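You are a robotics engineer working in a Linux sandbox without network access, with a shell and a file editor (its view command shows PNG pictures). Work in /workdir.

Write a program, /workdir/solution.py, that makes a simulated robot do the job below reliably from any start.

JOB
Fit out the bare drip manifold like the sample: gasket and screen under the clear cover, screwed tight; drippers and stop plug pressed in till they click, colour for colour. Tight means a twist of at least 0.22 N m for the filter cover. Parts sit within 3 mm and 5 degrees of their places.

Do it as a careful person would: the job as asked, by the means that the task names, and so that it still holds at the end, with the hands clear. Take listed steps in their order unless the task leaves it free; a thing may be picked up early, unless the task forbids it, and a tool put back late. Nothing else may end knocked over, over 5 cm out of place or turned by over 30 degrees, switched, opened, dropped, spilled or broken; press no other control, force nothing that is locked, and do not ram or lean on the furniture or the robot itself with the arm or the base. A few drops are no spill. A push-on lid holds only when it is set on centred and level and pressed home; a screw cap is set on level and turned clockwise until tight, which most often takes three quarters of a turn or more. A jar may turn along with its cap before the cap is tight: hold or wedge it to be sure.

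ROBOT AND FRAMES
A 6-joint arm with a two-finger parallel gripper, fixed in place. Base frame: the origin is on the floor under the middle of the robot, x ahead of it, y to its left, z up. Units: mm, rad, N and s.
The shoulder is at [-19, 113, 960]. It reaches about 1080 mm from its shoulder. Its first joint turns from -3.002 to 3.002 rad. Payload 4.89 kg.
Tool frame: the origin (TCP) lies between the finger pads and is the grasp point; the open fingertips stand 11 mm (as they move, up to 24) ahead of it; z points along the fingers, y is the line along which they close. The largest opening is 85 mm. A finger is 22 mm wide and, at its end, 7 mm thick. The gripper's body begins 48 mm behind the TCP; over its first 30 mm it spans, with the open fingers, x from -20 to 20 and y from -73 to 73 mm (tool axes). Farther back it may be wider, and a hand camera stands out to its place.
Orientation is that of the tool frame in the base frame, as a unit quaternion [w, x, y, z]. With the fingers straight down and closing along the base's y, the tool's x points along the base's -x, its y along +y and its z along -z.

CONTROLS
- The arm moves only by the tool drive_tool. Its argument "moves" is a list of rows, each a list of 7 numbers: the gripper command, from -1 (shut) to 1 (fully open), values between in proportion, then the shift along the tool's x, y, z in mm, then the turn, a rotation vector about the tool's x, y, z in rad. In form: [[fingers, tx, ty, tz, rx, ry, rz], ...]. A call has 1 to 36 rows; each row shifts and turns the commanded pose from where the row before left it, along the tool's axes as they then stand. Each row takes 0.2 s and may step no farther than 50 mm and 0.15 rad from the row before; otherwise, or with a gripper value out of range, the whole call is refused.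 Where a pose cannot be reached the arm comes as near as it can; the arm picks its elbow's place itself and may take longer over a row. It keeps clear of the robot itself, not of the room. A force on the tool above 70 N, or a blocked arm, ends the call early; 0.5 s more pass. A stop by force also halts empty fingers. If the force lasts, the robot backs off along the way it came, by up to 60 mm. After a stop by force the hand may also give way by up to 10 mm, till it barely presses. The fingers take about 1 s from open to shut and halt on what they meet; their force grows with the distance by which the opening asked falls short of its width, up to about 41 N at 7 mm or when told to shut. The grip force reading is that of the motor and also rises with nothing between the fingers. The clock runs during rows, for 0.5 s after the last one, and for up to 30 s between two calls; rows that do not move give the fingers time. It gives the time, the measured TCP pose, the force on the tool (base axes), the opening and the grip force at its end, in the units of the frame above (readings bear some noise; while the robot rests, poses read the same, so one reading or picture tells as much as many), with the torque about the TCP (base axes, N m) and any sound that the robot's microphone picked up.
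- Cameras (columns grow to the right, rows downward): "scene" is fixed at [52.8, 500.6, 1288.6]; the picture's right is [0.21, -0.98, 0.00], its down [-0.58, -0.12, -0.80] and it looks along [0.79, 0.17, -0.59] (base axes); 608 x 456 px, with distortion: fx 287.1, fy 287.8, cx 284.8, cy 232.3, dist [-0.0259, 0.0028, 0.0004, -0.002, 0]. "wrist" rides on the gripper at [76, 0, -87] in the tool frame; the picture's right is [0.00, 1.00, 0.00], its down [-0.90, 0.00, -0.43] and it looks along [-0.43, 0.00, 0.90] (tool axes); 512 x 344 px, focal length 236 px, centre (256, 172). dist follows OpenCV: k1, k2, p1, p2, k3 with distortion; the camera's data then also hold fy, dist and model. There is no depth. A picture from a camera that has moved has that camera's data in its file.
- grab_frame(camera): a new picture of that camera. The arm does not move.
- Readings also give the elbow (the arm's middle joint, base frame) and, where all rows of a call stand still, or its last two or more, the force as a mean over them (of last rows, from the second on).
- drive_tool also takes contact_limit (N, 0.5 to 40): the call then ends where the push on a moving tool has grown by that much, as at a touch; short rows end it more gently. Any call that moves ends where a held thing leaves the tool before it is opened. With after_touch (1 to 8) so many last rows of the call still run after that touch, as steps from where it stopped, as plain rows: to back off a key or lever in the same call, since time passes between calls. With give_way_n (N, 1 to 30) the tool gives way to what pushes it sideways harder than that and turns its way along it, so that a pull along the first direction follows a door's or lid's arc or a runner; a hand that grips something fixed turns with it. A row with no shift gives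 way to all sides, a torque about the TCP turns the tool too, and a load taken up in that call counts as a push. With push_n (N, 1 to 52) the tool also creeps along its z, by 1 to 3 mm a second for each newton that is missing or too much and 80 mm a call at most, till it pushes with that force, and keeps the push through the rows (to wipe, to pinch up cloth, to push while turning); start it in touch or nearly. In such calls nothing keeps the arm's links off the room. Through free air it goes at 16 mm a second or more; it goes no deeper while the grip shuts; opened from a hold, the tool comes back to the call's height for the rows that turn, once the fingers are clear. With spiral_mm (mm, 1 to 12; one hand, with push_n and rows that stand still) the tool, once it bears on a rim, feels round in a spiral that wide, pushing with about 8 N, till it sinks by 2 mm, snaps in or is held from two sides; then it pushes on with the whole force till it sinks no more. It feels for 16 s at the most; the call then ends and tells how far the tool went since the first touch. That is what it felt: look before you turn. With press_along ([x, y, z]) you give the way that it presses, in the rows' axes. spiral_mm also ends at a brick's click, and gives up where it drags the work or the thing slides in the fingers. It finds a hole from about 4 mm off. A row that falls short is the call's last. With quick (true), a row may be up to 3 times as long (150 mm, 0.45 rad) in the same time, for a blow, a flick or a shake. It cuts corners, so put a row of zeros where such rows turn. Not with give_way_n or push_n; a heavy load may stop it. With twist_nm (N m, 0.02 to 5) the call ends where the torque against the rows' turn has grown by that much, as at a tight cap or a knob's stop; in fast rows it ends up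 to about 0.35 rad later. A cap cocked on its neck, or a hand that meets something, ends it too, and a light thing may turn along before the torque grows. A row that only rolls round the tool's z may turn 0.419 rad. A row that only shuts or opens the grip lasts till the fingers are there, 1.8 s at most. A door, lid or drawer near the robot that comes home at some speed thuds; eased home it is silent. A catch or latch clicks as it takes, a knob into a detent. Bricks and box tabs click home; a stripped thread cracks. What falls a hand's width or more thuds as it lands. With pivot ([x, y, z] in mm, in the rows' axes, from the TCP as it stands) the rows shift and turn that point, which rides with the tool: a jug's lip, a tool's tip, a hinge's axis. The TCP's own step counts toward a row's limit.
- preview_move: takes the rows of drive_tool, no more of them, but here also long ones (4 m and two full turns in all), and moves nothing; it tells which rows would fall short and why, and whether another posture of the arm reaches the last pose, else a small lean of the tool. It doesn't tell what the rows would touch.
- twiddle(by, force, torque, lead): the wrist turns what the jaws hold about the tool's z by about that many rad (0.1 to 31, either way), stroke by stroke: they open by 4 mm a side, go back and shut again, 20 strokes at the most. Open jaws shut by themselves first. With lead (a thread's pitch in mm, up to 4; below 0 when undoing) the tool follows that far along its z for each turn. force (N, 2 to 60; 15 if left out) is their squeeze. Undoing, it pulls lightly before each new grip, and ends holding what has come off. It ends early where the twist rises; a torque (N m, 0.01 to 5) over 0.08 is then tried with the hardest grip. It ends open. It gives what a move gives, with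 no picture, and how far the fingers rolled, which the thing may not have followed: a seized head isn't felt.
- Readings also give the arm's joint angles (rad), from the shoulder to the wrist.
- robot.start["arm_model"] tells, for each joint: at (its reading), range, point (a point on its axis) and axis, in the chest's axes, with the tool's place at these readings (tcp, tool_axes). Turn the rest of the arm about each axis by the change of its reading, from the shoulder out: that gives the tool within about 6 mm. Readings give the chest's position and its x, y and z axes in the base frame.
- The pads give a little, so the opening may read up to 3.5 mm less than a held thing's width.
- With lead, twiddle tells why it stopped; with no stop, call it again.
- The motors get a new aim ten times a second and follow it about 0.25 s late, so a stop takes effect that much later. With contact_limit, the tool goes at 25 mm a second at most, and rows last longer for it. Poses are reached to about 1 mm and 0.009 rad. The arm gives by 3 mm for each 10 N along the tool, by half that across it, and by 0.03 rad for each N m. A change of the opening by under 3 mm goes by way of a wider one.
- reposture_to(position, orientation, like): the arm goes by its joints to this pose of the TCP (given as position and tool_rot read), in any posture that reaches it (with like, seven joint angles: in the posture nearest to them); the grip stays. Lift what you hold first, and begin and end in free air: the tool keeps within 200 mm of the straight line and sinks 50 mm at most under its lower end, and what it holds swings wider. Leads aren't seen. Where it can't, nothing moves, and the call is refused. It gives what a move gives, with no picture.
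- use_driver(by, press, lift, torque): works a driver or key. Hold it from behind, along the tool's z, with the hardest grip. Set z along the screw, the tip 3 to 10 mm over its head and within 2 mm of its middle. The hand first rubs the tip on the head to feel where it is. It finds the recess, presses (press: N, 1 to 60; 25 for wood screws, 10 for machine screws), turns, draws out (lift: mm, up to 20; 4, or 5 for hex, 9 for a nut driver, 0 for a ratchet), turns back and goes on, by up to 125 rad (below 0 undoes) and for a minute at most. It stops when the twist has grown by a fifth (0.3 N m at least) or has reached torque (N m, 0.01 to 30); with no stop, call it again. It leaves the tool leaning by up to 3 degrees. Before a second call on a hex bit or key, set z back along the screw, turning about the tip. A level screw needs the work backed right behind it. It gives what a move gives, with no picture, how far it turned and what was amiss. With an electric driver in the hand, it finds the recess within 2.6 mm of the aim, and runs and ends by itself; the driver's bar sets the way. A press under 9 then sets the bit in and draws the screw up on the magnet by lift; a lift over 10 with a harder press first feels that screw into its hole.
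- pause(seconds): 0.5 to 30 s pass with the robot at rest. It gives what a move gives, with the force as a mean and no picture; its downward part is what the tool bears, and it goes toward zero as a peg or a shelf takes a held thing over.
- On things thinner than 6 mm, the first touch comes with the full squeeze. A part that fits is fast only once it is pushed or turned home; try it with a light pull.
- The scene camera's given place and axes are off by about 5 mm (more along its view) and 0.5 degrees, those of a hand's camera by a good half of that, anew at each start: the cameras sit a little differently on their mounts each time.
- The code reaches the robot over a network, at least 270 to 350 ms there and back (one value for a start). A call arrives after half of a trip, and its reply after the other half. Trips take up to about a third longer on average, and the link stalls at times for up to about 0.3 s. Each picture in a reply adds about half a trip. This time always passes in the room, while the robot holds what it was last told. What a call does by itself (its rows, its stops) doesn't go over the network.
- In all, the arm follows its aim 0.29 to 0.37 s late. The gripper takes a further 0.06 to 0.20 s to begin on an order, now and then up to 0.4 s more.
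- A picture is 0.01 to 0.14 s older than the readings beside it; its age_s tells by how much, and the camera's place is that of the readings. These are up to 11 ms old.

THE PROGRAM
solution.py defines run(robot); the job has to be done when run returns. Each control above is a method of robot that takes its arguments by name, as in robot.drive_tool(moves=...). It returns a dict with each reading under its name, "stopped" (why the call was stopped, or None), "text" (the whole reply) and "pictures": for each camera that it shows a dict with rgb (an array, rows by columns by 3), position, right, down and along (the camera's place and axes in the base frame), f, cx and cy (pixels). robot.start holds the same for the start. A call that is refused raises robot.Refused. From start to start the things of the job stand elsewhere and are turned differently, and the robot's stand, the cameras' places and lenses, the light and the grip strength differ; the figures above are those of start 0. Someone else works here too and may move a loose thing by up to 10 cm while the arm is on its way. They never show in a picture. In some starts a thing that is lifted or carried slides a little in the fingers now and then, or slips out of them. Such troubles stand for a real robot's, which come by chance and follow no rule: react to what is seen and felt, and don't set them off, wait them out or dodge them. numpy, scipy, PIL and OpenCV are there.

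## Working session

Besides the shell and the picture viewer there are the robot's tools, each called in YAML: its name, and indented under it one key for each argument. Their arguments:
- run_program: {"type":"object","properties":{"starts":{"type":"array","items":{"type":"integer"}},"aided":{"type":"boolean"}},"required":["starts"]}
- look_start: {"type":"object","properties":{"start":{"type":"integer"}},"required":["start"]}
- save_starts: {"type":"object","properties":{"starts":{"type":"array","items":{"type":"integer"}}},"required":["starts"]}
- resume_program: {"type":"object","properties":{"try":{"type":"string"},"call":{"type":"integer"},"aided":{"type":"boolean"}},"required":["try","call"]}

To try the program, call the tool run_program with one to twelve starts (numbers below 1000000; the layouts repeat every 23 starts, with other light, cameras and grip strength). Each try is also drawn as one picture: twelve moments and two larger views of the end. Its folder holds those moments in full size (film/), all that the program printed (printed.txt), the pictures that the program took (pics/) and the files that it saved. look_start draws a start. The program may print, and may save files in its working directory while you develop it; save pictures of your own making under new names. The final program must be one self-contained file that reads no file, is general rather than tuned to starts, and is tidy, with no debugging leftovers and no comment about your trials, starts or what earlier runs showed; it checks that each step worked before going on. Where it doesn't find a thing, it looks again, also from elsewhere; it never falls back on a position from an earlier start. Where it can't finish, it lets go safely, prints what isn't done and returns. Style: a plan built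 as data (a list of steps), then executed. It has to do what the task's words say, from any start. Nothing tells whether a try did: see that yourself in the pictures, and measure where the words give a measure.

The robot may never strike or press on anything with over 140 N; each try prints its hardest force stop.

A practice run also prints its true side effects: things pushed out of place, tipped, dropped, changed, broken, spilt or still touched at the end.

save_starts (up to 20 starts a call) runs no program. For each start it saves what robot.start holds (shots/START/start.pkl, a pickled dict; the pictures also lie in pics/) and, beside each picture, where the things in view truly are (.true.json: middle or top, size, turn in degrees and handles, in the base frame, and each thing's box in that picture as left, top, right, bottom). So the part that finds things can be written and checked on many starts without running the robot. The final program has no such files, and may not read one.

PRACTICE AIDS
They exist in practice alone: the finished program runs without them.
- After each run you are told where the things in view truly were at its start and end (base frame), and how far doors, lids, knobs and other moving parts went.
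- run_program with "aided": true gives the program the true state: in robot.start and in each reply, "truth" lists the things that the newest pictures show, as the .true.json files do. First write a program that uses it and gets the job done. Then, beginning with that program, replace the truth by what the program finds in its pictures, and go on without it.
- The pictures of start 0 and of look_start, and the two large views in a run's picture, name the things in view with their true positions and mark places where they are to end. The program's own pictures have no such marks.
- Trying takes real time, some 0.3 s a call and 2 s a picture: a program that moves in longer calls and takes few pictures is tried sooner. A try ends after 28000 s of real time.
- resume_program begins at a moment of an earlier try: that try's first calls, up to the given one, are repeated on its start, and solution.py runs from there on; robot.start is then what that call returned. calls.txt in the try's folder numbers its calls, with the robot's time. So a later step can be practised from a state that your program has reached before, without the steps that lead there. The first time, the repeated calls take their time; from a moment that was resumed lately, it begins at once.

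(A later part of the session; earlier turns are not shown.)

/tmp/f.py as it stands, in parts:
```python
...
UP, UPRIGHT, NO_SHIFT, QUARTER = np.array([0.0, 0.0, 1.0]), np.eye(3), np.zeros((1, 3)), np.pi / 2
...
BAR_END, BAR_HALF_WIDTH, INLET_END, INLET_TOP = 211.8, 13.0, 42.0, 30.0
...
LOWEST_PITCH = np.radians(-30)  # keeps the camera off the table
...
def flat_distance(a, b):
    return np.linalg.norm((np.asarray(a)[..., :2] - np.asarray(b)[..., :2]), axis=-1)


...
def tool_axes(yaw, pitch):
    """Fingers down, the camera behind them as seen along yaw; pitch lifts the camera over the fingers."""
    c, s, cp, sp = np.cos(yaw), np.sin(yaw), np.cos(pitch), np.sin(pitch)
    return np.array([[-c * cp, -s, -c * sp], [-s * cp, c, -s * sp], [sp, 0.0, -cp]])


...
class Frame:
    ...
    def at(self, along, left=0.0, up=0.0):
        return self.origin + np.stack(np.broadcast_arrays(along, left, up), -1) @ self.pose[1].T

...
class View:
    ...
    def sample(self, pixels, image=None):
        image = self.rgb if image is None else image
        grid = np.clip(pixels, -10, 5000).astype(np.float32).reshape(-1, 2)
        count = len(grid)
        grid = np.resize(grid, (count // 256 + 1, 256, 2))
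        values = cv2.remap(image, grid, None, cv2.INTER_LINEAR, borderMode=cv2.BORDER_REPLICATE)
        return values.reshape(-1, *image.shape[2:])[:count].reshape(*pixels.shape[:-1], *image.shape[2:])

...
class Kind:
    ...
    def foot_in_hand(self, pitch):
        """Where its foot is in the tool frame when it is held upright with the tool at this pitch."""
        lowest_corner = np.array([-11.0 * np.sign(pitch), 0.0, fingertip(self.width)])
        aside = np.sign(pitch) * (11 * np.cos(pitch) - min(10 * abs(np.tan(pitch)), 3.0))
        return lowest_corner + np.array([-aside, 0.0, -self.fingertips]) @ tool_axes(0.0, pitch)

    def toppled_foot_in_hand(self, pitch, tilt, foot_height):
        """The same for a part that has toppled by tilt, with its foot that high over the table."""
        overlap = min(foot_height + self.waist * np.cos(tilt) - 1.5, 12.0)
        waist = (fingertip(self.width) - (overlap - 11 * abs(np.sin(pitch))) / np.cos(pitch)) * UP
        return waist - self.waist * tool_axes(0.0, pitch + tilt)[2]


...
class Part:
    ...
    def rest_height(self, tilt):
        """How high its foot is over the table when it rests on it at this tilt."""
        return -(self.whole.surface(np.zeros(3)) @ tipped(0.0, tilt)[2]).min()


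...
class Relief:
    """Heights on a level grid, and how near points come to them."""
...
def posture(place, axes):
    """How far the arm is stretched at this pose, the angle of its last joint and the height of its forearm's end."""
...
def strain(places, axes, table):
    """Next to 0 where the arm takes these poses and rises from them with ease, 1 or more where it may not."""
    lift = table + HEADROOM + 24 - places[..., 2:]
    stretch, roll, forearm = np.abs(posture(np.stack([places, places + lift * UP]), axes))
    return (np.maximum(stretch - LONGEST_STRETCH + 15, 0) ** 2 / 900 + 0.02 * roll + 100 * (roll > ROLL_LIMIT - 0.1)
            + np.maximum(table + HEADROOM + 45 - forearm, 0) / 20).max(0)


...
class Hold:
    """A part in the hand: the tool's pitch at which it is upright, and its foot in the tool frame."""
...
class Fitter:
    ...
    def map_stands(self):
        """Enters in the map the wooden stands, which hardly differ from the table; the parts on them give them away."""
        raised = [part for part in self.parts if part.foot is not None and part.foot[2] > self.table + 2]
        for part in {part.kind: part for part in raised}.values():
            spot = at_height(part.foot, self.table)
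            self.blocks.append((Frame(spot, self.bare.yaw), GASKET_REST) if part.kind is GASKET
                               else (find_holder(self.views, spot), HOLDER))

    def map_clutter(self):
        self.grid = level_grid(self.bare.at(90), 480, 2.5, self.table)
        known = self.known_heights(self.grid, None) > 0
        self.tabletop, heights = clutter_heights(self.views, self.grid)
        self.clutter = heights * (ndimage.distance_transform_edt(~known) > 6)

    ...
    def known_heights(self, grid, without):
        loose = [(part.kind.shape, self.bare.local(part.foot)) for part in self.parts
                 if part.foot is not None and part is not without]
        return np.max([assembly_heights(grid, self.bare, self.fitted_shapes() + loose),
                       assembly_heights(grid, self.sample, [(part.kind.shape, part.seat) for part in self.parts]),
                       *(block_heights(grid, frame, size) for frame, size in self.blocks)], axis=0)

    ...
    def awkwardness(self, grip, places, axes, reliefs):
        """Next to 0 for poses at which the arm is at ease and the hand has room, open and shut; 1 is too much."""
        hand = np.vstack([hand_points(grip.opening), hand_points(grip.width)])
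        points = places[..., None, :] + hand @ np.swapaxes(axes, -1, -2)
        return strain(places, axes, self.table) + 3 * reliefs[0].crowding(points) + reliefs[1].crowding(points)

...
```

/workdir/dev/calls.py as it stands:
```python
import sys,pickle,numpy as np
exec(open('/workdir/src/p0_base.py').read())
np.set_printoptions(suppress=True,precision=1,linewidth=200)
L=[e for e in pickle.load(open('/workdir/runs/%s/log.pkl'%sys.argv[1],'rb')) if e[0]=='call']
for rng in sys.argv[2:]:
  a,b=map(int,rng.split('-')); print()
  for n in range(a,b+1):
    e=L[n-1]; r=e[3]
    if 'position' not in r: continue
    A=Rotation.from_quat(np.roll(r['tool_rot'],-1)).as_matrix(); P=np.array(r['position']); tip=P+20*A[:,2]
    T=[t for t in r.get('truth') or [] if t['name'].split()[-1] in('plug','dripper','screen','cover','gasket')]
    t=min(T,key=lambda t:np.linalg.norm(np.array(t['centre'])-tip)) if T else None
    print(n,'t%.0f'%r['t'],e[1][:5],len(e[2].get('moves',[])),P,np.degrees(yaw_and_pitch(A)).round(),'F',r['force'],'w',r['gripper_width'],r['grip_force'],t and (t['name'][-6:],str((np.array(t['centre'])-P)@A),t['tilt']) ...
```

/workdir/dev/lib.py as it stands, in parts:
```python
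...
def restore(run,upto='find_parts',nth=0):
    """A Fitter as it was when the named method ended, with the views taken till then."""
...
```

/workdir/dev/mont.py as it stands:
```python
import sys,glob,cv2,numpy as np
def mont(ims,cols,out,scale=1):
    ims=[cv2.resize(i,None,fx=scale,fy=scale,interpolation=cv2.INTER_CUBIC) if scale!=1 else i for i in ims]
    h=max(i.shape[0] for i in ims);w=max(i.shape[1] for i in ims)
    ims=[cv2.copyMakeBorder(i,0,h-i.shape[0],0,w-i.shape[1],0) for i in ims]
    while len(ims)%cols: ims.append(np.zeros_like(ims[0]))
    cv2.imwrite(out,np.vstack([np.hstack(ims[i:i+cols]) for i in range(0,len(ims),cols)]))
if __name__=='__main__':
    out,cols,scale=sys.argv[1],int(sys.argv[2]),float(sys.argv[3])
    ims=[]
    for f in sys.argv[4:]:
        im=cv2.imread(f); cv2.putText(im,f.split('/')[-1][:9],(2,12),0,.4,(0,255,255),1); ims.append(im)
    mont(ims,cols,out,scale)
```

```bash
cd /workdir; ls -la runs/025_start63 runs/025_start85; cat runs/025_start63/trace.txt runs/025_start63/printed.txt 2>/dev/null | cut -c1-200 | tail -30
```

```text
runs/025_start63:
total 116
drwxr-xr-x   4 agent agent  4096 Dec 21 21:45 .
drwxr-xr-x 100 agent agent  4096 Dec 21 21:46 ..
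drwxr-xr-x   2 agent agent 12288 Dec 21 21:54 .link
drwxr-xr-x   2 agent agent  4096 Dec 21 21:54 pics
-rw-r--r--   1 agent agent     0 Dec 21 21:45 printed.txt
-rw-r--r--   1 agent agent 87702 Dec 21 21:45 solution.py
-rw-r--r--   1 agent agent  1513 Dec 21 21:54 trace.txt

runs/025_start85:
total 108
drwxr-xr-x   4 agent agent  4096 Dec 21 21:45 .
drwxr-xr-x 100 agent agent  4096 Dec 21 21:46 ..
drwxr-xr-x   2 agent agent  4096 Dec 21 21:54 .link
drwxr-xr-x   2 agent agent  4096 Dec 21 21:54 pics
-rw-r--r--   1 agent agent     0 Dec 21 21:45 printed.txt
-rw-r--r--   1 agent agent 87702 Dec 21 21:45 solution.py
-rw-r--r--   1 agent agent  1267 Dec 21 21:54 trace.txt
done: find the bare manifold
done: calibrate the hand's camera on it
done: look over the table
done: read the sample
done: pick out the loose parts
done: map the stands that they are on
done: map what else stands in the way
done: search for the parts that did not show
  TRICK against_holder
    pick part d(tool) [-0.22 -0.1   0.13] share 1.00 mis 0.33 w 27.7 pitch -30
    #62 drive_tool {'contact_limit': 3} [467.1, -794.6, 761.5] [-0.2, -0.8, 0.0] 15.4   stopped in row 19: the force on the tool changed by as much as was asked; t 
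    #63 drive_tool {'push_n': 2} [467.1, -794.6, 761.4] [0.33, 0.52, 2.72] 15.4    
    sightings dripper of port 7 [ 505. -784.  752.] (220, 290) [ 503.7 -782.9  747.7] y15 t90 s1.00
    sightings dripper of port 7 [ 504. -783.  748.] (66, 200) [ 503.7 -782.9  747.7] y16 t90 s1.03
    #102 drive_tool {'contact_limit': 3} [271.8, -670.4, 763.1] [0.7, 0.1, 1.1] 35.8   stopped in row 21: the force on the tool changed by as much as was asked; t 
    #103 drive_tool {'push_n': 2} [271.8, -670.4, 763.0] [-0.09, 0.28, 2.16] 35.8    
done: trick
    look_at_manifold manifold d(tool) [0.22 0.02 0.01] dyaw 0.01 share 0.98
    look_at_manifold manifold d(tool) [-0.29  0.36 -0.02] dyaw 0.15 share 0.98
    seated dripper [ 1.04 -0.32 17.28] share 0.33 mis 2.13
    seated dripper [ 0.77 -0.61 12.05] share 0.32 mis 2.17
    seated dripper [ 0.98 -0.02 10.02] share 0.29 mis 2.15
    sightings dripper of port 7 [ 276. -670.  747.] (220, 290) [ 278.  -651.4  747.7] y90 t90 s0.87
```

run_program:
  starts: [109,112,114,104,105,108]
  aided: true

```text
start 109: the program ran to its end; ended at 1918 s after 797 calls; force stops 0; side effects: none; picture: runs/026_start109/film.png
truly, at the start (base frame, mm): bare drip manifold middle [385.0, -585.0, 764.0], turned -86.0 degrees; gasket middle [303.0, -379.0, 754.0], turned -174.0 degrees; filter screen middle [389.0, -428.0, 769.0], turned -121.0 degrees; filter cover middle [561.0, -346.0, 770.0], turned -154.0 degrees; dripper middle [303.0, -580.0, 762.0], turned 180.0 degrees; dripper middle [282.0, -763.0, 758.0], turned 42.0 degrees; stop plug middle [328.0, -823.0, 752.0], turned 16.0 degrees; dripper middle [303.0, -472.0, 762.0], turned 180.0 degrees; dripper middle [261.0, -518.0, 758.0], turned 88.0 degrees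; dripper middle [303.0, -616.0, 762.0], turned 180.0 degrees; dripper middle [303.0, -508.0, 762.0], turned 180.0 degrees
truly, at the end (base frame, mm): bare drip manifold middle [385.0, -585.0, 764.0], turned -86.0 degrees; filter cover middle [561.0, -346.0, 770.0], turned -154.0 degrees; dripper middle [380.0, -551.0, 782.0], turned -162.0 degrees; dripper middle [282.0, -763.0, 758.0], turned 42.0 degrees; stop plug middle [383.0, -599.0, 776.0], turned 125.0 degrees; dripper middle [261.0, -518.0, 758.0], turned 88.0 degrees; dripper middle [388.0, -671.0, 782.0], turned 72.0 degrees; dripper middle [390.0, -695.0, 782.0], turned -127.0 degrees; dripper holder middle [305.0, -580.0, 747.0], turned -90.0 degrees; sample drip manifold middle [495.0, -580.0, 789.0], turned -90.0 degrees; mouldy soil block middle [570.0, -440.0, 761.0], turned -160.0 degrees; vermiculite cup middle [700.0, -530.0, 783.0], turned 180.0 degrees; seed dish middle [720.0, -690.0, 753.0], turned 180.0 degrees; plastic plant pot middle [710.0, -390.0, 785.0], turned 180.0 degrees
setback: fit the dripper of port 6: the dripper of port 6 has left the hand
the manifold is fitted out
t 1917.4 pics 152 cpu 292

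start 112: the program ran to its end; ended at 157 s after 65 calls; force stops 0; side effects: drip pink is still touched; picture: runs/026_start112/film.png
truly, at the start (base frame, mm): bare drip manifold middle [310.0, 722.0, 764.0], turned 45.0 degrees; gasket middle [223.0, 530.0, 754.0], turned -41.0 degrees; filter screen middle [52.0, 701.0, 769.0], turned 42.0 degrees; filter cover middle [136.0, 597.0, 770.0], turned 96.0 degrees; dripper middle [348.0, 655.0, 762.0], turned -46.0 degrees; dripper middle [472.0, 805.0, 758.0], turned -134.0 degrees; stop plug middle [501.0, 845.0, 752.0], turned 131.0 degrees; dripper middle [516.0, 799.0, 758.0], turned -53.0 degrees; dripper middle [322.0, 630.0, 762.0], turned -46.0 degrees; dripper middle [374.0, 680.0, 762.0], turned -46.0 degrees; dripper middle [297.0, 604.0, 762.0], turned -46.0 degrees; gasket rest middle [223.0, 530.0, 746.0], turned 49.0 degrees; dripper holder middle [348.0, 655.0, 747.0], turned 44.0 degrees
truly, at the end (base frame, mm): bare drip manifold middle [310.0, 722.0, 764.0], turned 45.0 degrees; filter cover middle [136.0, 597.0, 770.0], turned 96.0 degrees; dripper middle [348.0, 655.0, 762.0], turned -46.0 degrees; dripper middle [472.0, 805.0, 758.0], turned -134.0 degrees; stop plug middle [501.0, 845.0, 752.0], turned 131.0 degrees; dripper middle [516.0, 799.0, 758.0], turned -53.0 degrees; dripper middle [322.0, 630.0, 762.0], turned -46.0 degrees; dripper middle [374.0, 680.0, 762.0], turned -46.0 degrees; dripper middle [222.0, 903.0, 843.0], turned 132.0 degrees; sample drip manifold middle [237.0, 798.0, 789.0], turned 45.0 degrees; vermiculite cup middle [57.0, 905.0, 783.0], turned -45.0 degrees; seed dish middle [156.0, 1032.0, 753.0], turned -45.0 degrees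; plastic plant pot middle [-49.0, 813.0, 785.0], turned -45.0 degrees; dripper holder middle [348.0, 655.0, 747.0], turned 44.0 degrees; plant label middle [6.0, 1078.0, 741.0], turned -42.0 degrees; plant label middle [26.0, 1104.0, 741.0], turned -47.0 degrees
setback: trick: the hand has come down on something
setback: trick: the arm was stopped in row 1: the arm was blocked (forearm on something outside); the commanded pose is now the measured one
setback: let go and stand clear: the hand has come down on something
not done: trick; fit the dripper of port 7; trick; fit the dripper of port 6; trick; fit the dripper of port 1; trick; fit the stop plug
t 157.1 pics 16 cpu 40

start 114: the program ran to its end; ended at 2217 s after 889 calls; force stops 0; side effects: none; picture: runs/026_start114/film.png
truly, at the start (base frame, mm): bare drip manifold middle [691.0, -280.0, 764.0], turned -90.0 degrees; gasket middle [621.0, -92.0, 754.0], turned -179.0 degrees; filter screen middle [902.0, -80.0, 769.0], turned -64.0 degrees; filter cover middle [789.0, -106.0, 770.0], turned -144.0 degrees; dripper middle [610.0, -273.0, 762.0], turned -176.0 degrees; dripper middle [632.0, -432.0, 758.0], turned 138.0 degrees; stop plug middle [745.0, -493.0, 752.0], turned -141.0 degrees; dripper middle [602.0, -165.0, 762.0], turned -176.0 degrees; dripper middle [792.0, -435.0, 758.0], turned 135.0 degrees; dripper middle [623.0, -489.0, 758.0], turned -161.0 degrees; dripper middle [688.0, -123.0, 758.0], turned -67.0 degrees; dripper holder middle [610.0, -273.0, 747.0], turned -86.0 degrees; sample drip manifold middle [795.0, -280.0, 789.0], turned -90.0 degrees; gasket rest middle [621.0, -92.0, 746.0], turned -89.0 degrees
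truly, at the end (base frame, mm): bare drip manifold middle [691.0, -280.0, 764.0], turned -90.0 degrees; gasket middle [621.0, -92.0, 754.0], turned -179.0 degrees; filter screen middle [902.0, -80.0, 769.0], turned -64.0 degrees; filter cover middle [789.0, -106.0, 770.0], turned -144.0 degrees; dripper middle [688.0, -246.0, 782.0], turned 2.0 degrees; dripper middle [632.0, -432.0, 758.0], turned 138.0 degrees; stop plug middle [688.0, -294.0, 776.0], turned 151.0 degrees; dripper middle [601.0, -165.0, 762.0], turned -175.0 degrees; dripper middle [792.0, -435.0, 758.0], turned 135.0 degrees; dripper middle [687.0, -366.0, 782.0], turned -21.0 degrees; dripper middle [687.0, -390.0, 782.0], turned 10.0 degrees; dripper holder middle [609.0, -273.0, 747.0], turned -85.0 degrees; sample drip manifold middle [795.0, -280.0, 789.0], turned -90.0 degrees; gasket rest middle [621.0, -92.0, 746.0], turned -89.0 degrees; mouldy soil block middle [870.0, -140.0, 761.0], turned -160.0 degrees; vermiculite cup middle [1000.0, -230.0, 783.0], turned 180.0 degrees
setback: fit the dripper of port 6: the dripper of port 6 has left the hand
setback: fit the dripper of port 6: the fingers did not close on the dripper of port 6
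setback: fit the dripper of port 6: the dripper of port 6 has left the hand
setback: fit the stop plug: the stop plug has left the hand
the manifold is fitted out
t 2217.2 pics 177 cpu 313

start 104: the program ran to its end; ended at 1662 s after 666 calls; force stops 0; side effects: none; picture: runs/026_start104/film.png
truly, at the start (base frame, mm): bare drip manifold middle [488.0, 595.0, 764.0], turned 1.0 degrees; gasket middle [297.0, 503.0, 754.0], turned -93.0 degrees; filter screen middle [361.0, 470.0, 769.0], turned -87.0 degrees; filter cover middle [287.0, 600.0, 770.0], turned -5.0 degrees; dripper middle [735.0, 525.0, 758.0], turned 41.0 degrees; dripper middle [657.0, 669.0, 758.0], turned -66.0 degrees; stop plug middle [621.0, 474.0, 752.0], turned -130.0 degrees; dripper middle [361.0, 516.0, 762.0], turned -90.0 degrees; dripper middle [651.0, 551.0, 758.0], turned 168.0 degrees; dripper middle [505.0, 516.0, 762.0], turned -90.0 degrees; dripper middle [332.0, 657.0, 758.0], turned 22.0 degrees
truly, at the end (base frame, mm): bare drip manifold middle [488.0, 595.0, 764.0], turned 1.0 degrees; gasket middle [297.0, 503.0, 754.0], turned -93.0 degrees; filter screen middle [361.0, 470.0, 769.0], turned -87.0 degrees; filter cover middle [287.0, 600.0, 770.0], turned -5.0 degrees; dripper middle [454.0, 591.0, 782.0], turned 52.0 degrees; stop plug middle [502.0, 592.0, 776.0], turned -2.0 degrees; dripper middle [361.0, 516.0, 762.0], turned -90.0 degrees; dripper middle [574.0, 593.0, 782.0], turned 152.0 degrees; dripper middle [598.0, 594.0, 782.0], turned -170.0 degrees; dripper holder middle [469.0, 516.0, 747.0], turned 0.0 degrees; sample drip manifold middle [480.0, 695.0, 789.0], turned 0.0 degrees; gasket rest middle [297.0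, 503.0, 746.0], turned -3.0 degrees; mouldy soil block middle [340.0, 770.0, 761.0], turned -70.0 degrees; vermiculite cup middle [430.0, 900.0, 783.0], turned -90.0 degrees; seed dish middle [590.0, 920.0, 753.0], turned -90.0 degrees; plastic plant pot middle [290.0, 910.0, 785.0], turned -90.0 degrees
setback: fit the dripper of port 7: the dripper of port 7 has left the hand
the manifold is fitted out
t 1661.5 pics 128 cpu 275

start 105: the program ran to its end; ended at 1895 s after 740 calls; force stops 0; side effects: none; picture: runs/026_start105/film.png
truly, at the start (base frame, mm): bare drip manifold middle [269.0, 646.0, 764.0], turned 92.0 degrees; gasket middle [330.0, 438.0, 754.0], turned 0.0 degrees; filter screen middle [387.0, 441.0, 769.0], turned 79.0 degrees; filter cover middle [83.0, 418.0, 770.0], turned -16.0 degrees; dripper middle [346.0, 821.0, 758.0], turned 31.0 degrees; dripper middle [244.0, 830.0, 758.0], turned -80.0 degrees; stop plug middle [302.0, 852.0, 752.0], turned 143.0 degrees; dripper middle [274.0, 480.0, 758.0], turned -158.0 degrees; dripper middle [347.0, 594.0, 762.0], turned 0.0 degrees; dripper middle [392.0, 709.0, 758.0], turned -168.0 degrees; dripper middle [388.0, 516.0, 758.0], turned -164.0 degrees; gasket rest middle [330.0, 438.0, 746.0], turned 90.0 degrees; mouldy soil block middle [80.0, 490.0, 761.0], turned 20.0 degrees; sample drip manifold middle [155.0, 630.0, 789.0], turned 90.0 degrees; dripper holder middle [347.0, 630.0, 747.0], turned 90.0 degrees; plastic plant pot middle [-60.0, 440.0, 785.0], turned 0.0 degrees
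truly, at the end (base frame, mm): bare drip manifold middle [268.0, 646.0, 764.0], turned 92.0 degrees; filter cover middle [83.0, 418.0, 770.0], turned -16.0 degrees; dripper middle [273.0, 612.0, 782.0], turned -162.0 degrees; dripper middle [244.0, 830.0, 758.0], turned -80.0 degrees; stop plug middle [271.0, 660.0, 776.0], turned 35.0 degrees; dripper middle [274.0, 480.0, 758.0], turned -158.0 degrees; dripper middle [346.0, 594.0, 762.0], turned 0.0 degrees; dripper middle [268.0, 732.0, 782.0], turned -86.0 degrees; dripper middle [267.0, 756.0, 782.0], turned -16.0 degrees; dripper holder middle [346.0, 630.0, 747.0], turned 90.0 degrees; sample drip manifold middle [155.0, 630.0, 789.0], turned 90.0 degrees; mouldy soil block middle [80.0, 490.0, 761.0], turned 20.0 degrees; vermiculite cup middle [-50.0, 580.0, 783.0], turned 0.0 degrees; seed dish middle [-70.0, 740.0, 753.0], turned 0.0 degrees; plastic plant pot middle [-60.0, 440.0, 785.0], turned 0.0 degrees
setback: fit the dripper of port 7: the dripper of port 7 has left the hand
setback: fit the dripper of port 1: the dripper of port 1 has left the hand
the manifold is fitted out
t 1894.5 pics 143 cpu 273

start 108: the program ran to its end; ended at 6886 s after 2411 calls; force stops 0; side effects: none; picture: runs/026_start108/film.png
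truly, at the start (base frame, mm): bare drip manifold middle [764.0, -74.0, 764.0], turned -41.0 degrees; gasket middle [585.0, -6.0, 754.0], turned -128.0 degrees; filter screen middle [770.0, 247.0, 769.0], turned 125.0 degrees; filter cover middle [624.0, 101.0, 770.0], turned -147.0 degrees; dripper middle [838.0, -275.0, 758.0], turned -17.0 degrees; dripper middle [913.0, -206.0, 758.0], turned 33.0 degrees; stop plug middle [758.0, -180.0, 756.0], turned -135.0 degrees; dripper middle [631.0, -53.0, 762.0], turned -135.0 degrees; dripper middle [682.0, -104.0, 762.0], turned -135.0 degrees; dripper middle [689.0, -177.0, 758.0], turned -52.0 degrees; dripper middle [671.0, 69.0, 758.0], turned -6.0 degrees; gasket rest middle [585.0, -6.0, 746.0], turned -38.0 degrees; mouldy soil block middle [785.0, 163.0, 761.0], turned -115.0 degrees; dripper holder middle [707.0, -129.0, 747.0], turned -45.0 degrees; sample drip manifold middle [831.0, 11.0, 789.0], turned -45.0 degrees; plastic plant pot middle [849.0, 297.0, 785.0], turned -135.0 degrees
truly, at the end (base frame, mm): bare drip manifold middle [764.0, -74.0, 764.0], turned -41.0 degrees; gasket middle [585.0, -6.0, 754.0], turned -128.0 degrees; filter screen middle [770.0, 247.0, 769.0], turned 125.0 degrees; filter cover middle [624.0, 101.0, 770.0], turned -147.0 degrees; dripper middle [838.0, -275.0, 758.0], turned -17.0 degrees; dripper middle [913.0, -206.0, 758.0], turned 33.0 degrees; stop plug middle [758.0, -180.0, 756.0], turned -135.0 degrees; dripper middle [631.0, -53.0, 762.0], turned -135.0 degrees; dripper middle [682.0, -104.0, 762.0], turned -135.0 degrees; dripper middle [689.0, -177.0, 758.0], turned -52.0 degrees; dripper middle [941.0, -136.0, 748.0], turned 75.0 degrees; sample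 drip manifold middle [831.0, 11.0, 789.0], turned -45.0 degrees; dripper holder middle [707.0, -129.0, 747.0], turned -45.0 degrees; seed dish middle [1068.0, 92.0, 753.0], turned -135.0 degrees; vermiculite cup middle [940.0, 191.0, 783.0], turned -135.0 degrees; mouldy soil block middle [785.0, 163.0, 761.0], turned -115.0 degrees
setback: fit the dripper of port 7: the dripper of port 7 does not stay upright
setback: fit the dripper of port 7: the dripper of port 7 does not stay upright
setback: fit the dripper of port 7: the dripper of port 7 does not stay upright
setback: fit the dripper of port 7: the dripper of port 7 does not stay upright
setback: fit the dripper of port 7: the dripper of port 7 does not stay upright
setback: fit the dripper of port 7: the dripper of port 7 does not stay upright
setback: fit the dripper of port 7: the dripper of port 7 does not stay upright
setback: fit the dripper of port 7: the dripper of port 7 does not stay upright
setback: fit the dripper of port 7: the dripper of port 7 does not stay upright
setback: fit the dripper of port 7: the dripper of port 7 does not stay upright
not done: fit the dripper of port 7; trick; fit the dripper of port 6; trick; fit the dripper of port 1; trick; fit the stop plug
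t 6885.9 pics 438 cpu 1265
```

```bash
cd /workdir; cat runs/026_start112/trace.txt | cut -c1-250; python dev/calls.py 026_start112 52-65; echo; grep -v "look_at_man\|seated" runs/026_start108/trace.txt | sed -n 9,50p | cut -c1-220
```

```text
done: find the bare manifold
done: calibrate the hand's camera on it
done: look over the table
done: read the sample
done: pick out the loose parts
done: map the stands that they are on
done: map what else stands in the way
done: search for the parts that did not show
  TRICK against_holder
    pick part d(tool) [-0.38 -0.09  0.22] share 0.92 mis 0.19 w 28.0 pitch -30
    #58 drive_tool {'contact_limit': 8} [205.3, 893.6, 857.7] [0.0, -0.1, 0.9] 15.2   stopped in row 9: the arm was blocked (forearm on something outside); the c 
    #59 drive_tool {'push_n': 6} [205.3, 895.0, 860.8] [-0.12, -0.39, 0.19] 15.2    
setback: trick: the hand has come down on something
    #60 drive_tool {} [205.9, 896.3, 861.5] [-0.8, 0.4, 1.1] 15.2   stopped in row 1: the arm was blocked (forearm on something outside); the c 
setback: trick: the arm was stopped in row 1: the arm was blocked (forearm on something outside); the commanded pose is now the measured one
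    #64 drive_tool {'contact_limit': 8} [205.6, 887.5, 863.0] [-0.2, 0.5, 0.0] 15.2   stopped in row 10: the arm was blocked (forearm on something outside); the  
    #65 drive_tool {'push_n': 6} [206.0, 887.3, 853.3] [0.21, 0.0, -0.05] 15.2    
setback: let go and stand clear: the hand has come down on something
not done: trick; fit the dripper of port 7; trick; fit the dripper of port 6; trick; fit the dripper of port 1; trick; fit the stop plug
t 157.1 pics 16 cpu 40

52 t111 drive 11 [289.5 598.3 782. ] [ 45. -30.] F [-0.2, -0.2, 0.3] w 28.0 0.2 ('ripper', '[ 2.1 -1.3 22. ]', 0)  
53 t113 drive 1 [289.5 598.3 782. ] [ 45. -30.] F [0.1, -0.2, -0.7] w 15.2 25.8 ('ripper', '[ 2.1  0.2 22. ]', 0)  
54 t115 drive 5 [289.3 598.5 799.2] [ 45. -30.] F [-1.0, 1.0, -0.5] w 15.2 26.2 ('ripper', '[ 2.  -0.1 22.2]', 0)  
55 t117 drive 7 [289.9 598.9 889.8] [ 45. -30.] F [0.0, 0.3, -0.4] w 15.2 26.1 ('ripper', '[ 1.8 -0.7 21.8]', 0)  
56 t128 drive 26 [202.  891.1 889.5] [-135.    0.] F [0.5, 0.5, 0.5] w 15.2 25.7 ('ripper', '[ 2.6  0.1 24.5]', 30)  
57 t131 drive 8 [204.7 891.9 874. ] [-135.   60.] F [0.7, -0.7, -0.6] w 15.2 25.4 ('ripper', '[ 2.9  0.2 24.8]', 90)  
58 t134 drive 20 [205.3 893.6 857.7] [-135.   61.] F [0.0, -0.1, 0.9] w 15.2 26.0 ('ripper', '[ 2.5 -0.4 24.6]', 91)  stopped in row 9: the arm was blocked (f
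59 t136 drive 4 [205.3 895.  860.8] [-135.   62.] F [-0.1, -0.2, 0.4] w 15.2 25.7 ('ripper', '[ 1.9  0.1 24.4]', 92)  
60 t137 drive 1 [205.9 896.3 861.5] [-135.   62.] F [-0.8, 0.4, 1.1] w 15.2 25.7 ('ripper', '[ 2.3  0.5 24.3]', 92)  stopped in row 1: the arm was blocked (f
61 t138 drive 1 [205.8 896.4 870. ] [-135.   62.] F [0.4, -0.3, 0.3] w 15.2 26.1 ('ripper', '[ 2.8  0.6 24.1]', 91)  
62 t149 drive 21 [203.7 890.7 890.9] [-135.    0.] F [0.4, -0.5, 0.0] w 15.2 25.6 ('ripper', '[ 2.5  0.6 24.9]', 30)  
63 t152 drive 8 [204.1 893.6 874.3] [-135.   60.] F [0.3, 0.0, -0.1] w 15.2 25.9 ('ripper', '[ 2.2  0.4 24.3]', 90)  
64 t155 drive 20 [205.6 887.5 863. ] [-135.   61.] F [-0.2, 0.5, 0.0] w 15.2 25.9 ('ripper', '[ 2.4  0.7 24.6]', 91)  stopped in row 10: the arm was blocked (
65 t157 drive 4 [206.  887.3 853.3] [-135.   61.] F [-0.3, 0.0, -0.3] w 15.2 25.4 ('ripper', '[ 2.   0.3 24.6]', 91)  

  TRICK against_holder
    pick part d(tool) [ 0.32  0.21 -0.19] share 0.97 mis 0.05 w 28.1 pitch -30
    #58 drive_tool {'contact_limit': 3} [881.5, -330.3, 761.7] [-0.4, -0.5, 0.2] 15.6   stopped in row 16: the force on the tool changed by as much as was asked; t 
    #59 drive_tool {'push_n': 2} [881.5, -330.2, 761.7] [-0.31, 0.46, 2.27] 15.6    
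    sightings dripper of port 7 [ 901. -296.  753.] (220, 290) [ 894.3 -299.   747.6] y61 t90 s0.97
    sightings dripper of port 7 [ 894. -299.  748.] (66, 200) [ 894.3 -299.1  747.6] y61 t90 s0.99
    #97 drive_tool {'contact_limit': 3} [631.0, -98.4, 763.1] [-0.3, -0.3, 0.2] 35.9   stopped in row 24: the force on the tool changed by as much as was asked; t 
    #98 drive_tool {'push_n': 2} [631.0, -98.4, 763.1] [-0.57, 0.18, 2.16] 35.9    
done: trick
    sightings dripper of port 7 [635. -95. 747.] (220, 290) [620.8 -82.4 747.6] y134 t90 s0.81
    sightings dripper of port 7 [621. -82. 748.] (66, 200) [620.7 -82.2 747.6] y134 t90 s0.87
    #134 drive_tool {'contact_limit': 3} [939.1, -140.6, 763.0] [0.5, -0.6, 0.2] 36.2   stopped in row 23: the force on the tool changed by as much as was asked; t 
    #135 drive_tool {'push_n': 2} [938.9, -141.4, 763.0] [0.62, 0.95, 2.11] 36.2    
    sightings dripper of port 7 [ 940. -136.  748.] (220, 290) [ 921.1 -131.1  747.6] y165 t90 s0.98
    sightings dripper of port 7 [ 921. -131.  748.] (66, 200) [ 921.4 -131.1  747.6] y166 t90 s1.05
    #169 drive_tool {'contact_limit': 3} [942.9, -131.4, 763.0] [0.9, 0.0, 0.2] 36.1   stopped in row 24: the force on the tool changed by as much as was asked; t 
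    #170 drive_tool {'push_n': 2} [942.7, -131.7, 763.0] [0.01, 0.56, 2.09] 36.1    
    sightings dripper of port 7 [ 941. -136.  747.] (220, 290) [ 957.2 -141.8  747.6] y345 t90 s0.92
    sightings dripper of port 7 [ 957. -142.  748.] (66, 200) [ 957.2 -142.   747.6] y345 t90 s0.91
    #206 drive_tool {'contact_limit': 3} [942.3, -132.7, 763.1] [0.7, -0.2, 0.4] 36.1   stopped in row 21: the force on the tool changed by as much as was asked; t 
    #207 drive_tool {'push_n': 2} [942.3, -132.7, 763.1] [-0.45, -0.04, 2.07] 36.1    
    sightings dripper of port 7 [ 941. -137.  748.] (220, 290) [ 921.8 -133.3  747.6] y164 t90 s0.98
    sightings dripper of port 7 [ 922. -133.  748.] (66, 200) [ 921.8 -133.6  747.6] y165 t90 s1.04
    #241 drive_tool {'contact_limit': 3} [942.5, -131.6, 764.3] [0.8, 0.5, 0.3] 35.8   stopped in row 24: the force on the tool changed by as much as was asked; t 
    #242 drive_tool {'push_n': 2} [942.5, -131.7, 764.3] [-0.29, 0.3, 2.05] 35.8    
    sightings dripper of port 7 [ 941. -137.  748.] (220, 290) [ 957.2 -141.6  747.6] y346 t90 s0.94
    sightings dripper of port 7 [ 957. -142.  748.] (66, 200) [ 957.1 -141.8  747.6] y345 t90 s0.92
    #276 drive_tool {'contact_limit': 3} [941.3, -131.8, 763.1] [-0.7, 0.2, 0.4] 35.6   stopped in row 23: the force on the tool changed by as much as was asked; t 
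    #277 drive_tool {'push_n': 2} [941.4, -131.8, 763.0] [-0.37, 0.34, 1.9] 35.6    
    sightings dripper of port 7 [ 940. -137.  747.] (220, 290) [ 921.  -132.5  747.6] y165 t90 s0.98
    sightings dripper of port 7 [ 921. -132.  748.] (66, 200) [ 921.1 -132.5  747.6] y165 t90 s1.06
    #314 drive_tool {'contact_limit': 3} [941.6, -133.1, 763.3] [0.6, 0.4, -0.1] 36.0   stopped in row 24: the force on the tool changed by as much as was asked; t 
    #315 drive_tool {'push_n': 2} [941.1, -133.0, 763.0] [0.38, -0.22, 2.27] 36.0    
setback: fit the dripper of port 7: the dripper of port 7 does not stay upright
    sightings dripper of port 7 [ 940. -137.  747.] (220, 290) [ 955.6 -141.9  747.6] y346 t90 s0.92
    sightings dripper of port 7 [ 956. -142.  748.] (66, 200) [ 955.7 -142.2  747.6] y346 t90 s0.92
    #369 drive_tool {'contact_limit': 3} [942.7, -132.8, 763.5] [0.2, 0.2, 0.1] 36.2   stopped in row 21: the force on the tool changed by as much as was asked; t 
    #370 drive_tool {'push_n': 2} [942.8, -132.9, 763.4] [-0.36, 0.29, 2.09] 36.2    
    sightings dripper of port 7 [ 942. -137.  747.] (220, 290) [ 922.7 -133.1  747.6] y164 t90 s0.97
    sightings dripper of port 7 [ 923. -133.  748.] (66, 200) [ 922.9 -133.5  747.6] y165 t90 s1.04
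    #404 drive_tool {'contact_limit': 3} [942.5, -131.7, 763.2] [-0.3, -1.0, -0.5] 35.9   stopped in row 21: the force on the tool changed by as much as was asked; t 
    #405 drive_tool {'push_n': 2} [942.1, -132.2, 763.2] [0.27, 0.36, 2.42] 35.9    
```

View /workdir/runs/026_start112/film.png

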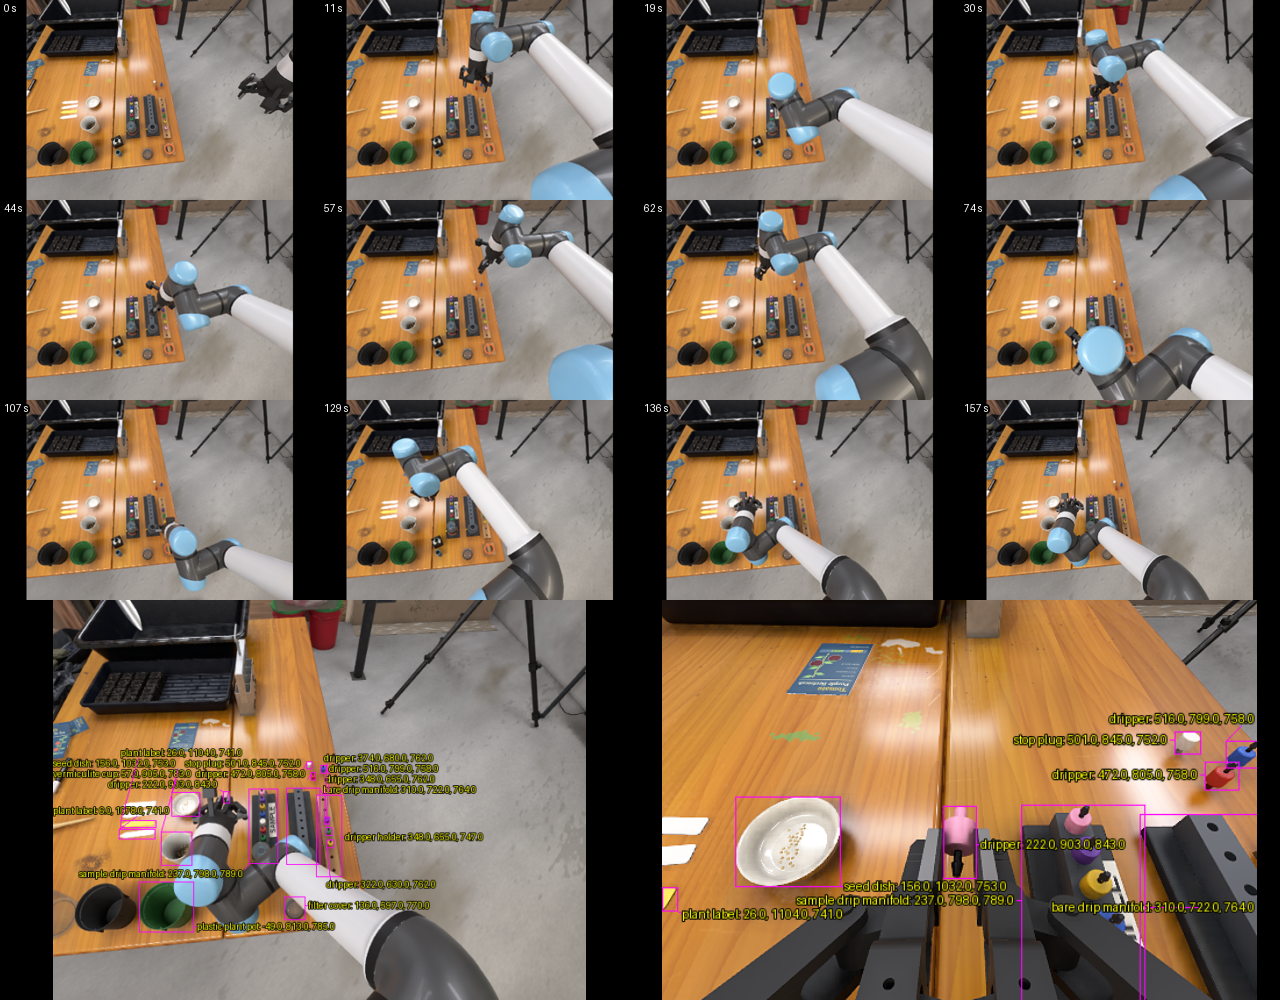

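```bash
cd /workdir; cat > dev/t30.py <<'E'
exec(open('/workdir/dev/lib.py').read())
np.set_printoptions(suppress=True,precision=2,linewidth=200)
f=restore('026_start112'); f.map_stands(); f.map_clutter()
part=f.parts[3]; part.foot=None
f.hold=hold=Hold(part, LOWEST_PITCH, part.kind.foot_in_hand(LOWEST_PITCH), -QUARTER)
tilt, heights = hold.set_down_at, (f.known_heights(f.grid, part), f.clutter)
room = 2.5 * np.minimum(ndimage.distance_transform_edt(f.tabletop), ndimage.distance_transform_edt(np.maximum(*heights) == 0))[::8, ::8]
roomy = room > min(55, 0.8 * room.max())
feet = f.grid[::8, ::8][roomy] + part.rest_height(tilt) * UP
beyond_the_ports = (f.bare.at(BAR_END + 110) + f.sample.at(BAR_END + 110)) / 2
reliefs = [Relief(f.grid, layer) for layer in heights]
for yaw in np.radians(np.arange(0, 360, 15)):
    axes = tool_axes(yaw, hold.pitch - tilt); places = feet - axes @ hold.foot
    next_axes = tool_axes(yaw + np.pi * (tilt < 0), LOWEST_PITCH)
    in_hand = part.kind.toppled_foot_in_hand(LOWEST_PITCH, abs(tilt), part.rest_height(tilt))
    C=np.array([strain(places,axes,f.table),f.awkwardness(hold, places, axes, reliefs)-strain(places,axes,f.table),strain(places, tool_axes(yaw, 0.0), f.table),10 / room[roomy],(flat_distance(feet, beyond_the_ports) / 200) ** 2,f.awkwardness(part.kind, feet - next_axes @ in_hand, next_axes, reliefs)])
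    i=C.sum(0).argmin(); print(round(np.degrees(yaw)),places[i],C[:,i],C[:,i].sum().round(2),np.array(posture(places[i],axes)))
im=np.dstack([f.tabletop*80,np.clip(heights[0]*5,0,255),np.clip(heights[1]*5,0,255)]).astype(np.uint8); im[::8,::8][roomy]=255
cv2.imwrite('v/a.png',cv2.resize(im[::-1],None,fx=2,fy=2,interpolation=0)); print(f.grid[0,0],f.grid[-1,-1])
E
python dev/t30.py
```

```text
0 [190.13 939.29 756.79] [17.72  0.03  4.37  0.16  2.07  7.93] 32.29 [912.01   0.76 940.37]
15 [168.8  849.33 756.79] [10.5  16.78  0.02  0.16  2.52  1.21] 31.19 [880.98   0.51 953.54]
30 [164.93 858.68 756.79] [26.58  1.66  0.02  0.16  2.52  4.11] 35.05 [938.19   0.35 959.26]
45 [158.77 846.72 756.79] [35.87  0.15  0.01  0.17  2.61  5.52] 44.33 [963.02   0.21 962.41]
60 [150.73 852.88 756.79] [ 48.96   4.63   0.01   0.17   2.61 109.51] 165.89 [993.31   0.11 963.91]
75 [141.38 856.75 756.79] [ 56.72   5.41   0.     0.17   2.61 116.48] 181.39 [1009.41    0.    964.39]
90 [431.34 898.08 756.79] [115.5    0.     8.21   0.17   0.09  45.2 ] 169.17 [1106.77   -0.23  962.11]
105 [121.3  856.75 756.79] [50.93 11.04  0.01  0.17  2.61 17.26] 82.02 [997.67  -0.21 962.57]
120 [111.95 852.88 756.79] [38.41 12.06  0.01  0.17  2.61 15.57] 68.84 [969.64  -0.33 959.69]
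135 [103.92 846.72 756.79] [22.69 11.97  0.02  0.17  2.61 14.46] 51.92 [926.95  -0.49 954.28]
150 [ 97.75 838.68 756.79] [ 8.04 12.43  0.03  0.17  2.61  8.96] 32.23 [870.04  -0.7  943.91]
165 [113.88 849.33 756.79] [ 0.92 12.25  0.03  0.17  2.23  8.06] 23.65 [816.47  -1.05 920.71]
180 [432.56 899.29 756.79] [4.88 2.04 8.55 0.18 0.04 3.41] 19.09 [827.05  -2.17 829.23]
195 [433.88 889.25 756.79] [4.57 1.44 6.94 0.18 0.04 5.96] 19.13 [786.53  -2.53 806.75]
210 [217.75 919.9  756.79] [4.66 5.42 2.58 0.17 0.89 0.12] 13.83 [751.94  -2.57 805.01]
225 [203.92 891.87 756.79] [5.11 2.09 0.41 0.17 1.08 0.03] 8.88 [693.59  -2.81 796.03]
240 [171.95 885.7  756.79] [105.3    3.26   0.12   0.11   1.53   0.29] 110.61 [660.99  -2.98 792.37]
255 [541.3  861.83 756.79] [ 5.21  6.5  11.41  0.14  0.33  0.11] 23.7 [738.35   2.88 794.04]
270 [431.34 900.51 756.79] [5.05 2.44 8.68 0.09 0.01 0.03] 16.3 [732.06   2.77 797.16]
285 [461.38 861.83 756.79] [4.33 5.84 4.73 0.15 0.01 0.13] 15.19 [730.58   2.44 811.51]
300 [450.73 845.7  756.79] [2.93 5.37 2.39 0.14 0.04 0.18] 11.06 [735.5    2.03 839.21]
315 [398.77 891.87 756.79] [1.47 2.41 5.21 0.16 0.11 0.82] 10.18 [784.56   1.68 868.42]
330 [464.93 839.9  756.79] [3.3  9.32 2.46 0.17 0.09 2.34] 17.67 [842.16   1.03 922.5 ]
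345 [188.8  929.25 756.79] [2.39 0.88 3.09 0.16 2.07 2.02] 10.61 [834.84   1.11 916.36]
[-168.66  239.29  740.09] [ 791.34 1199.29  740.09]
```

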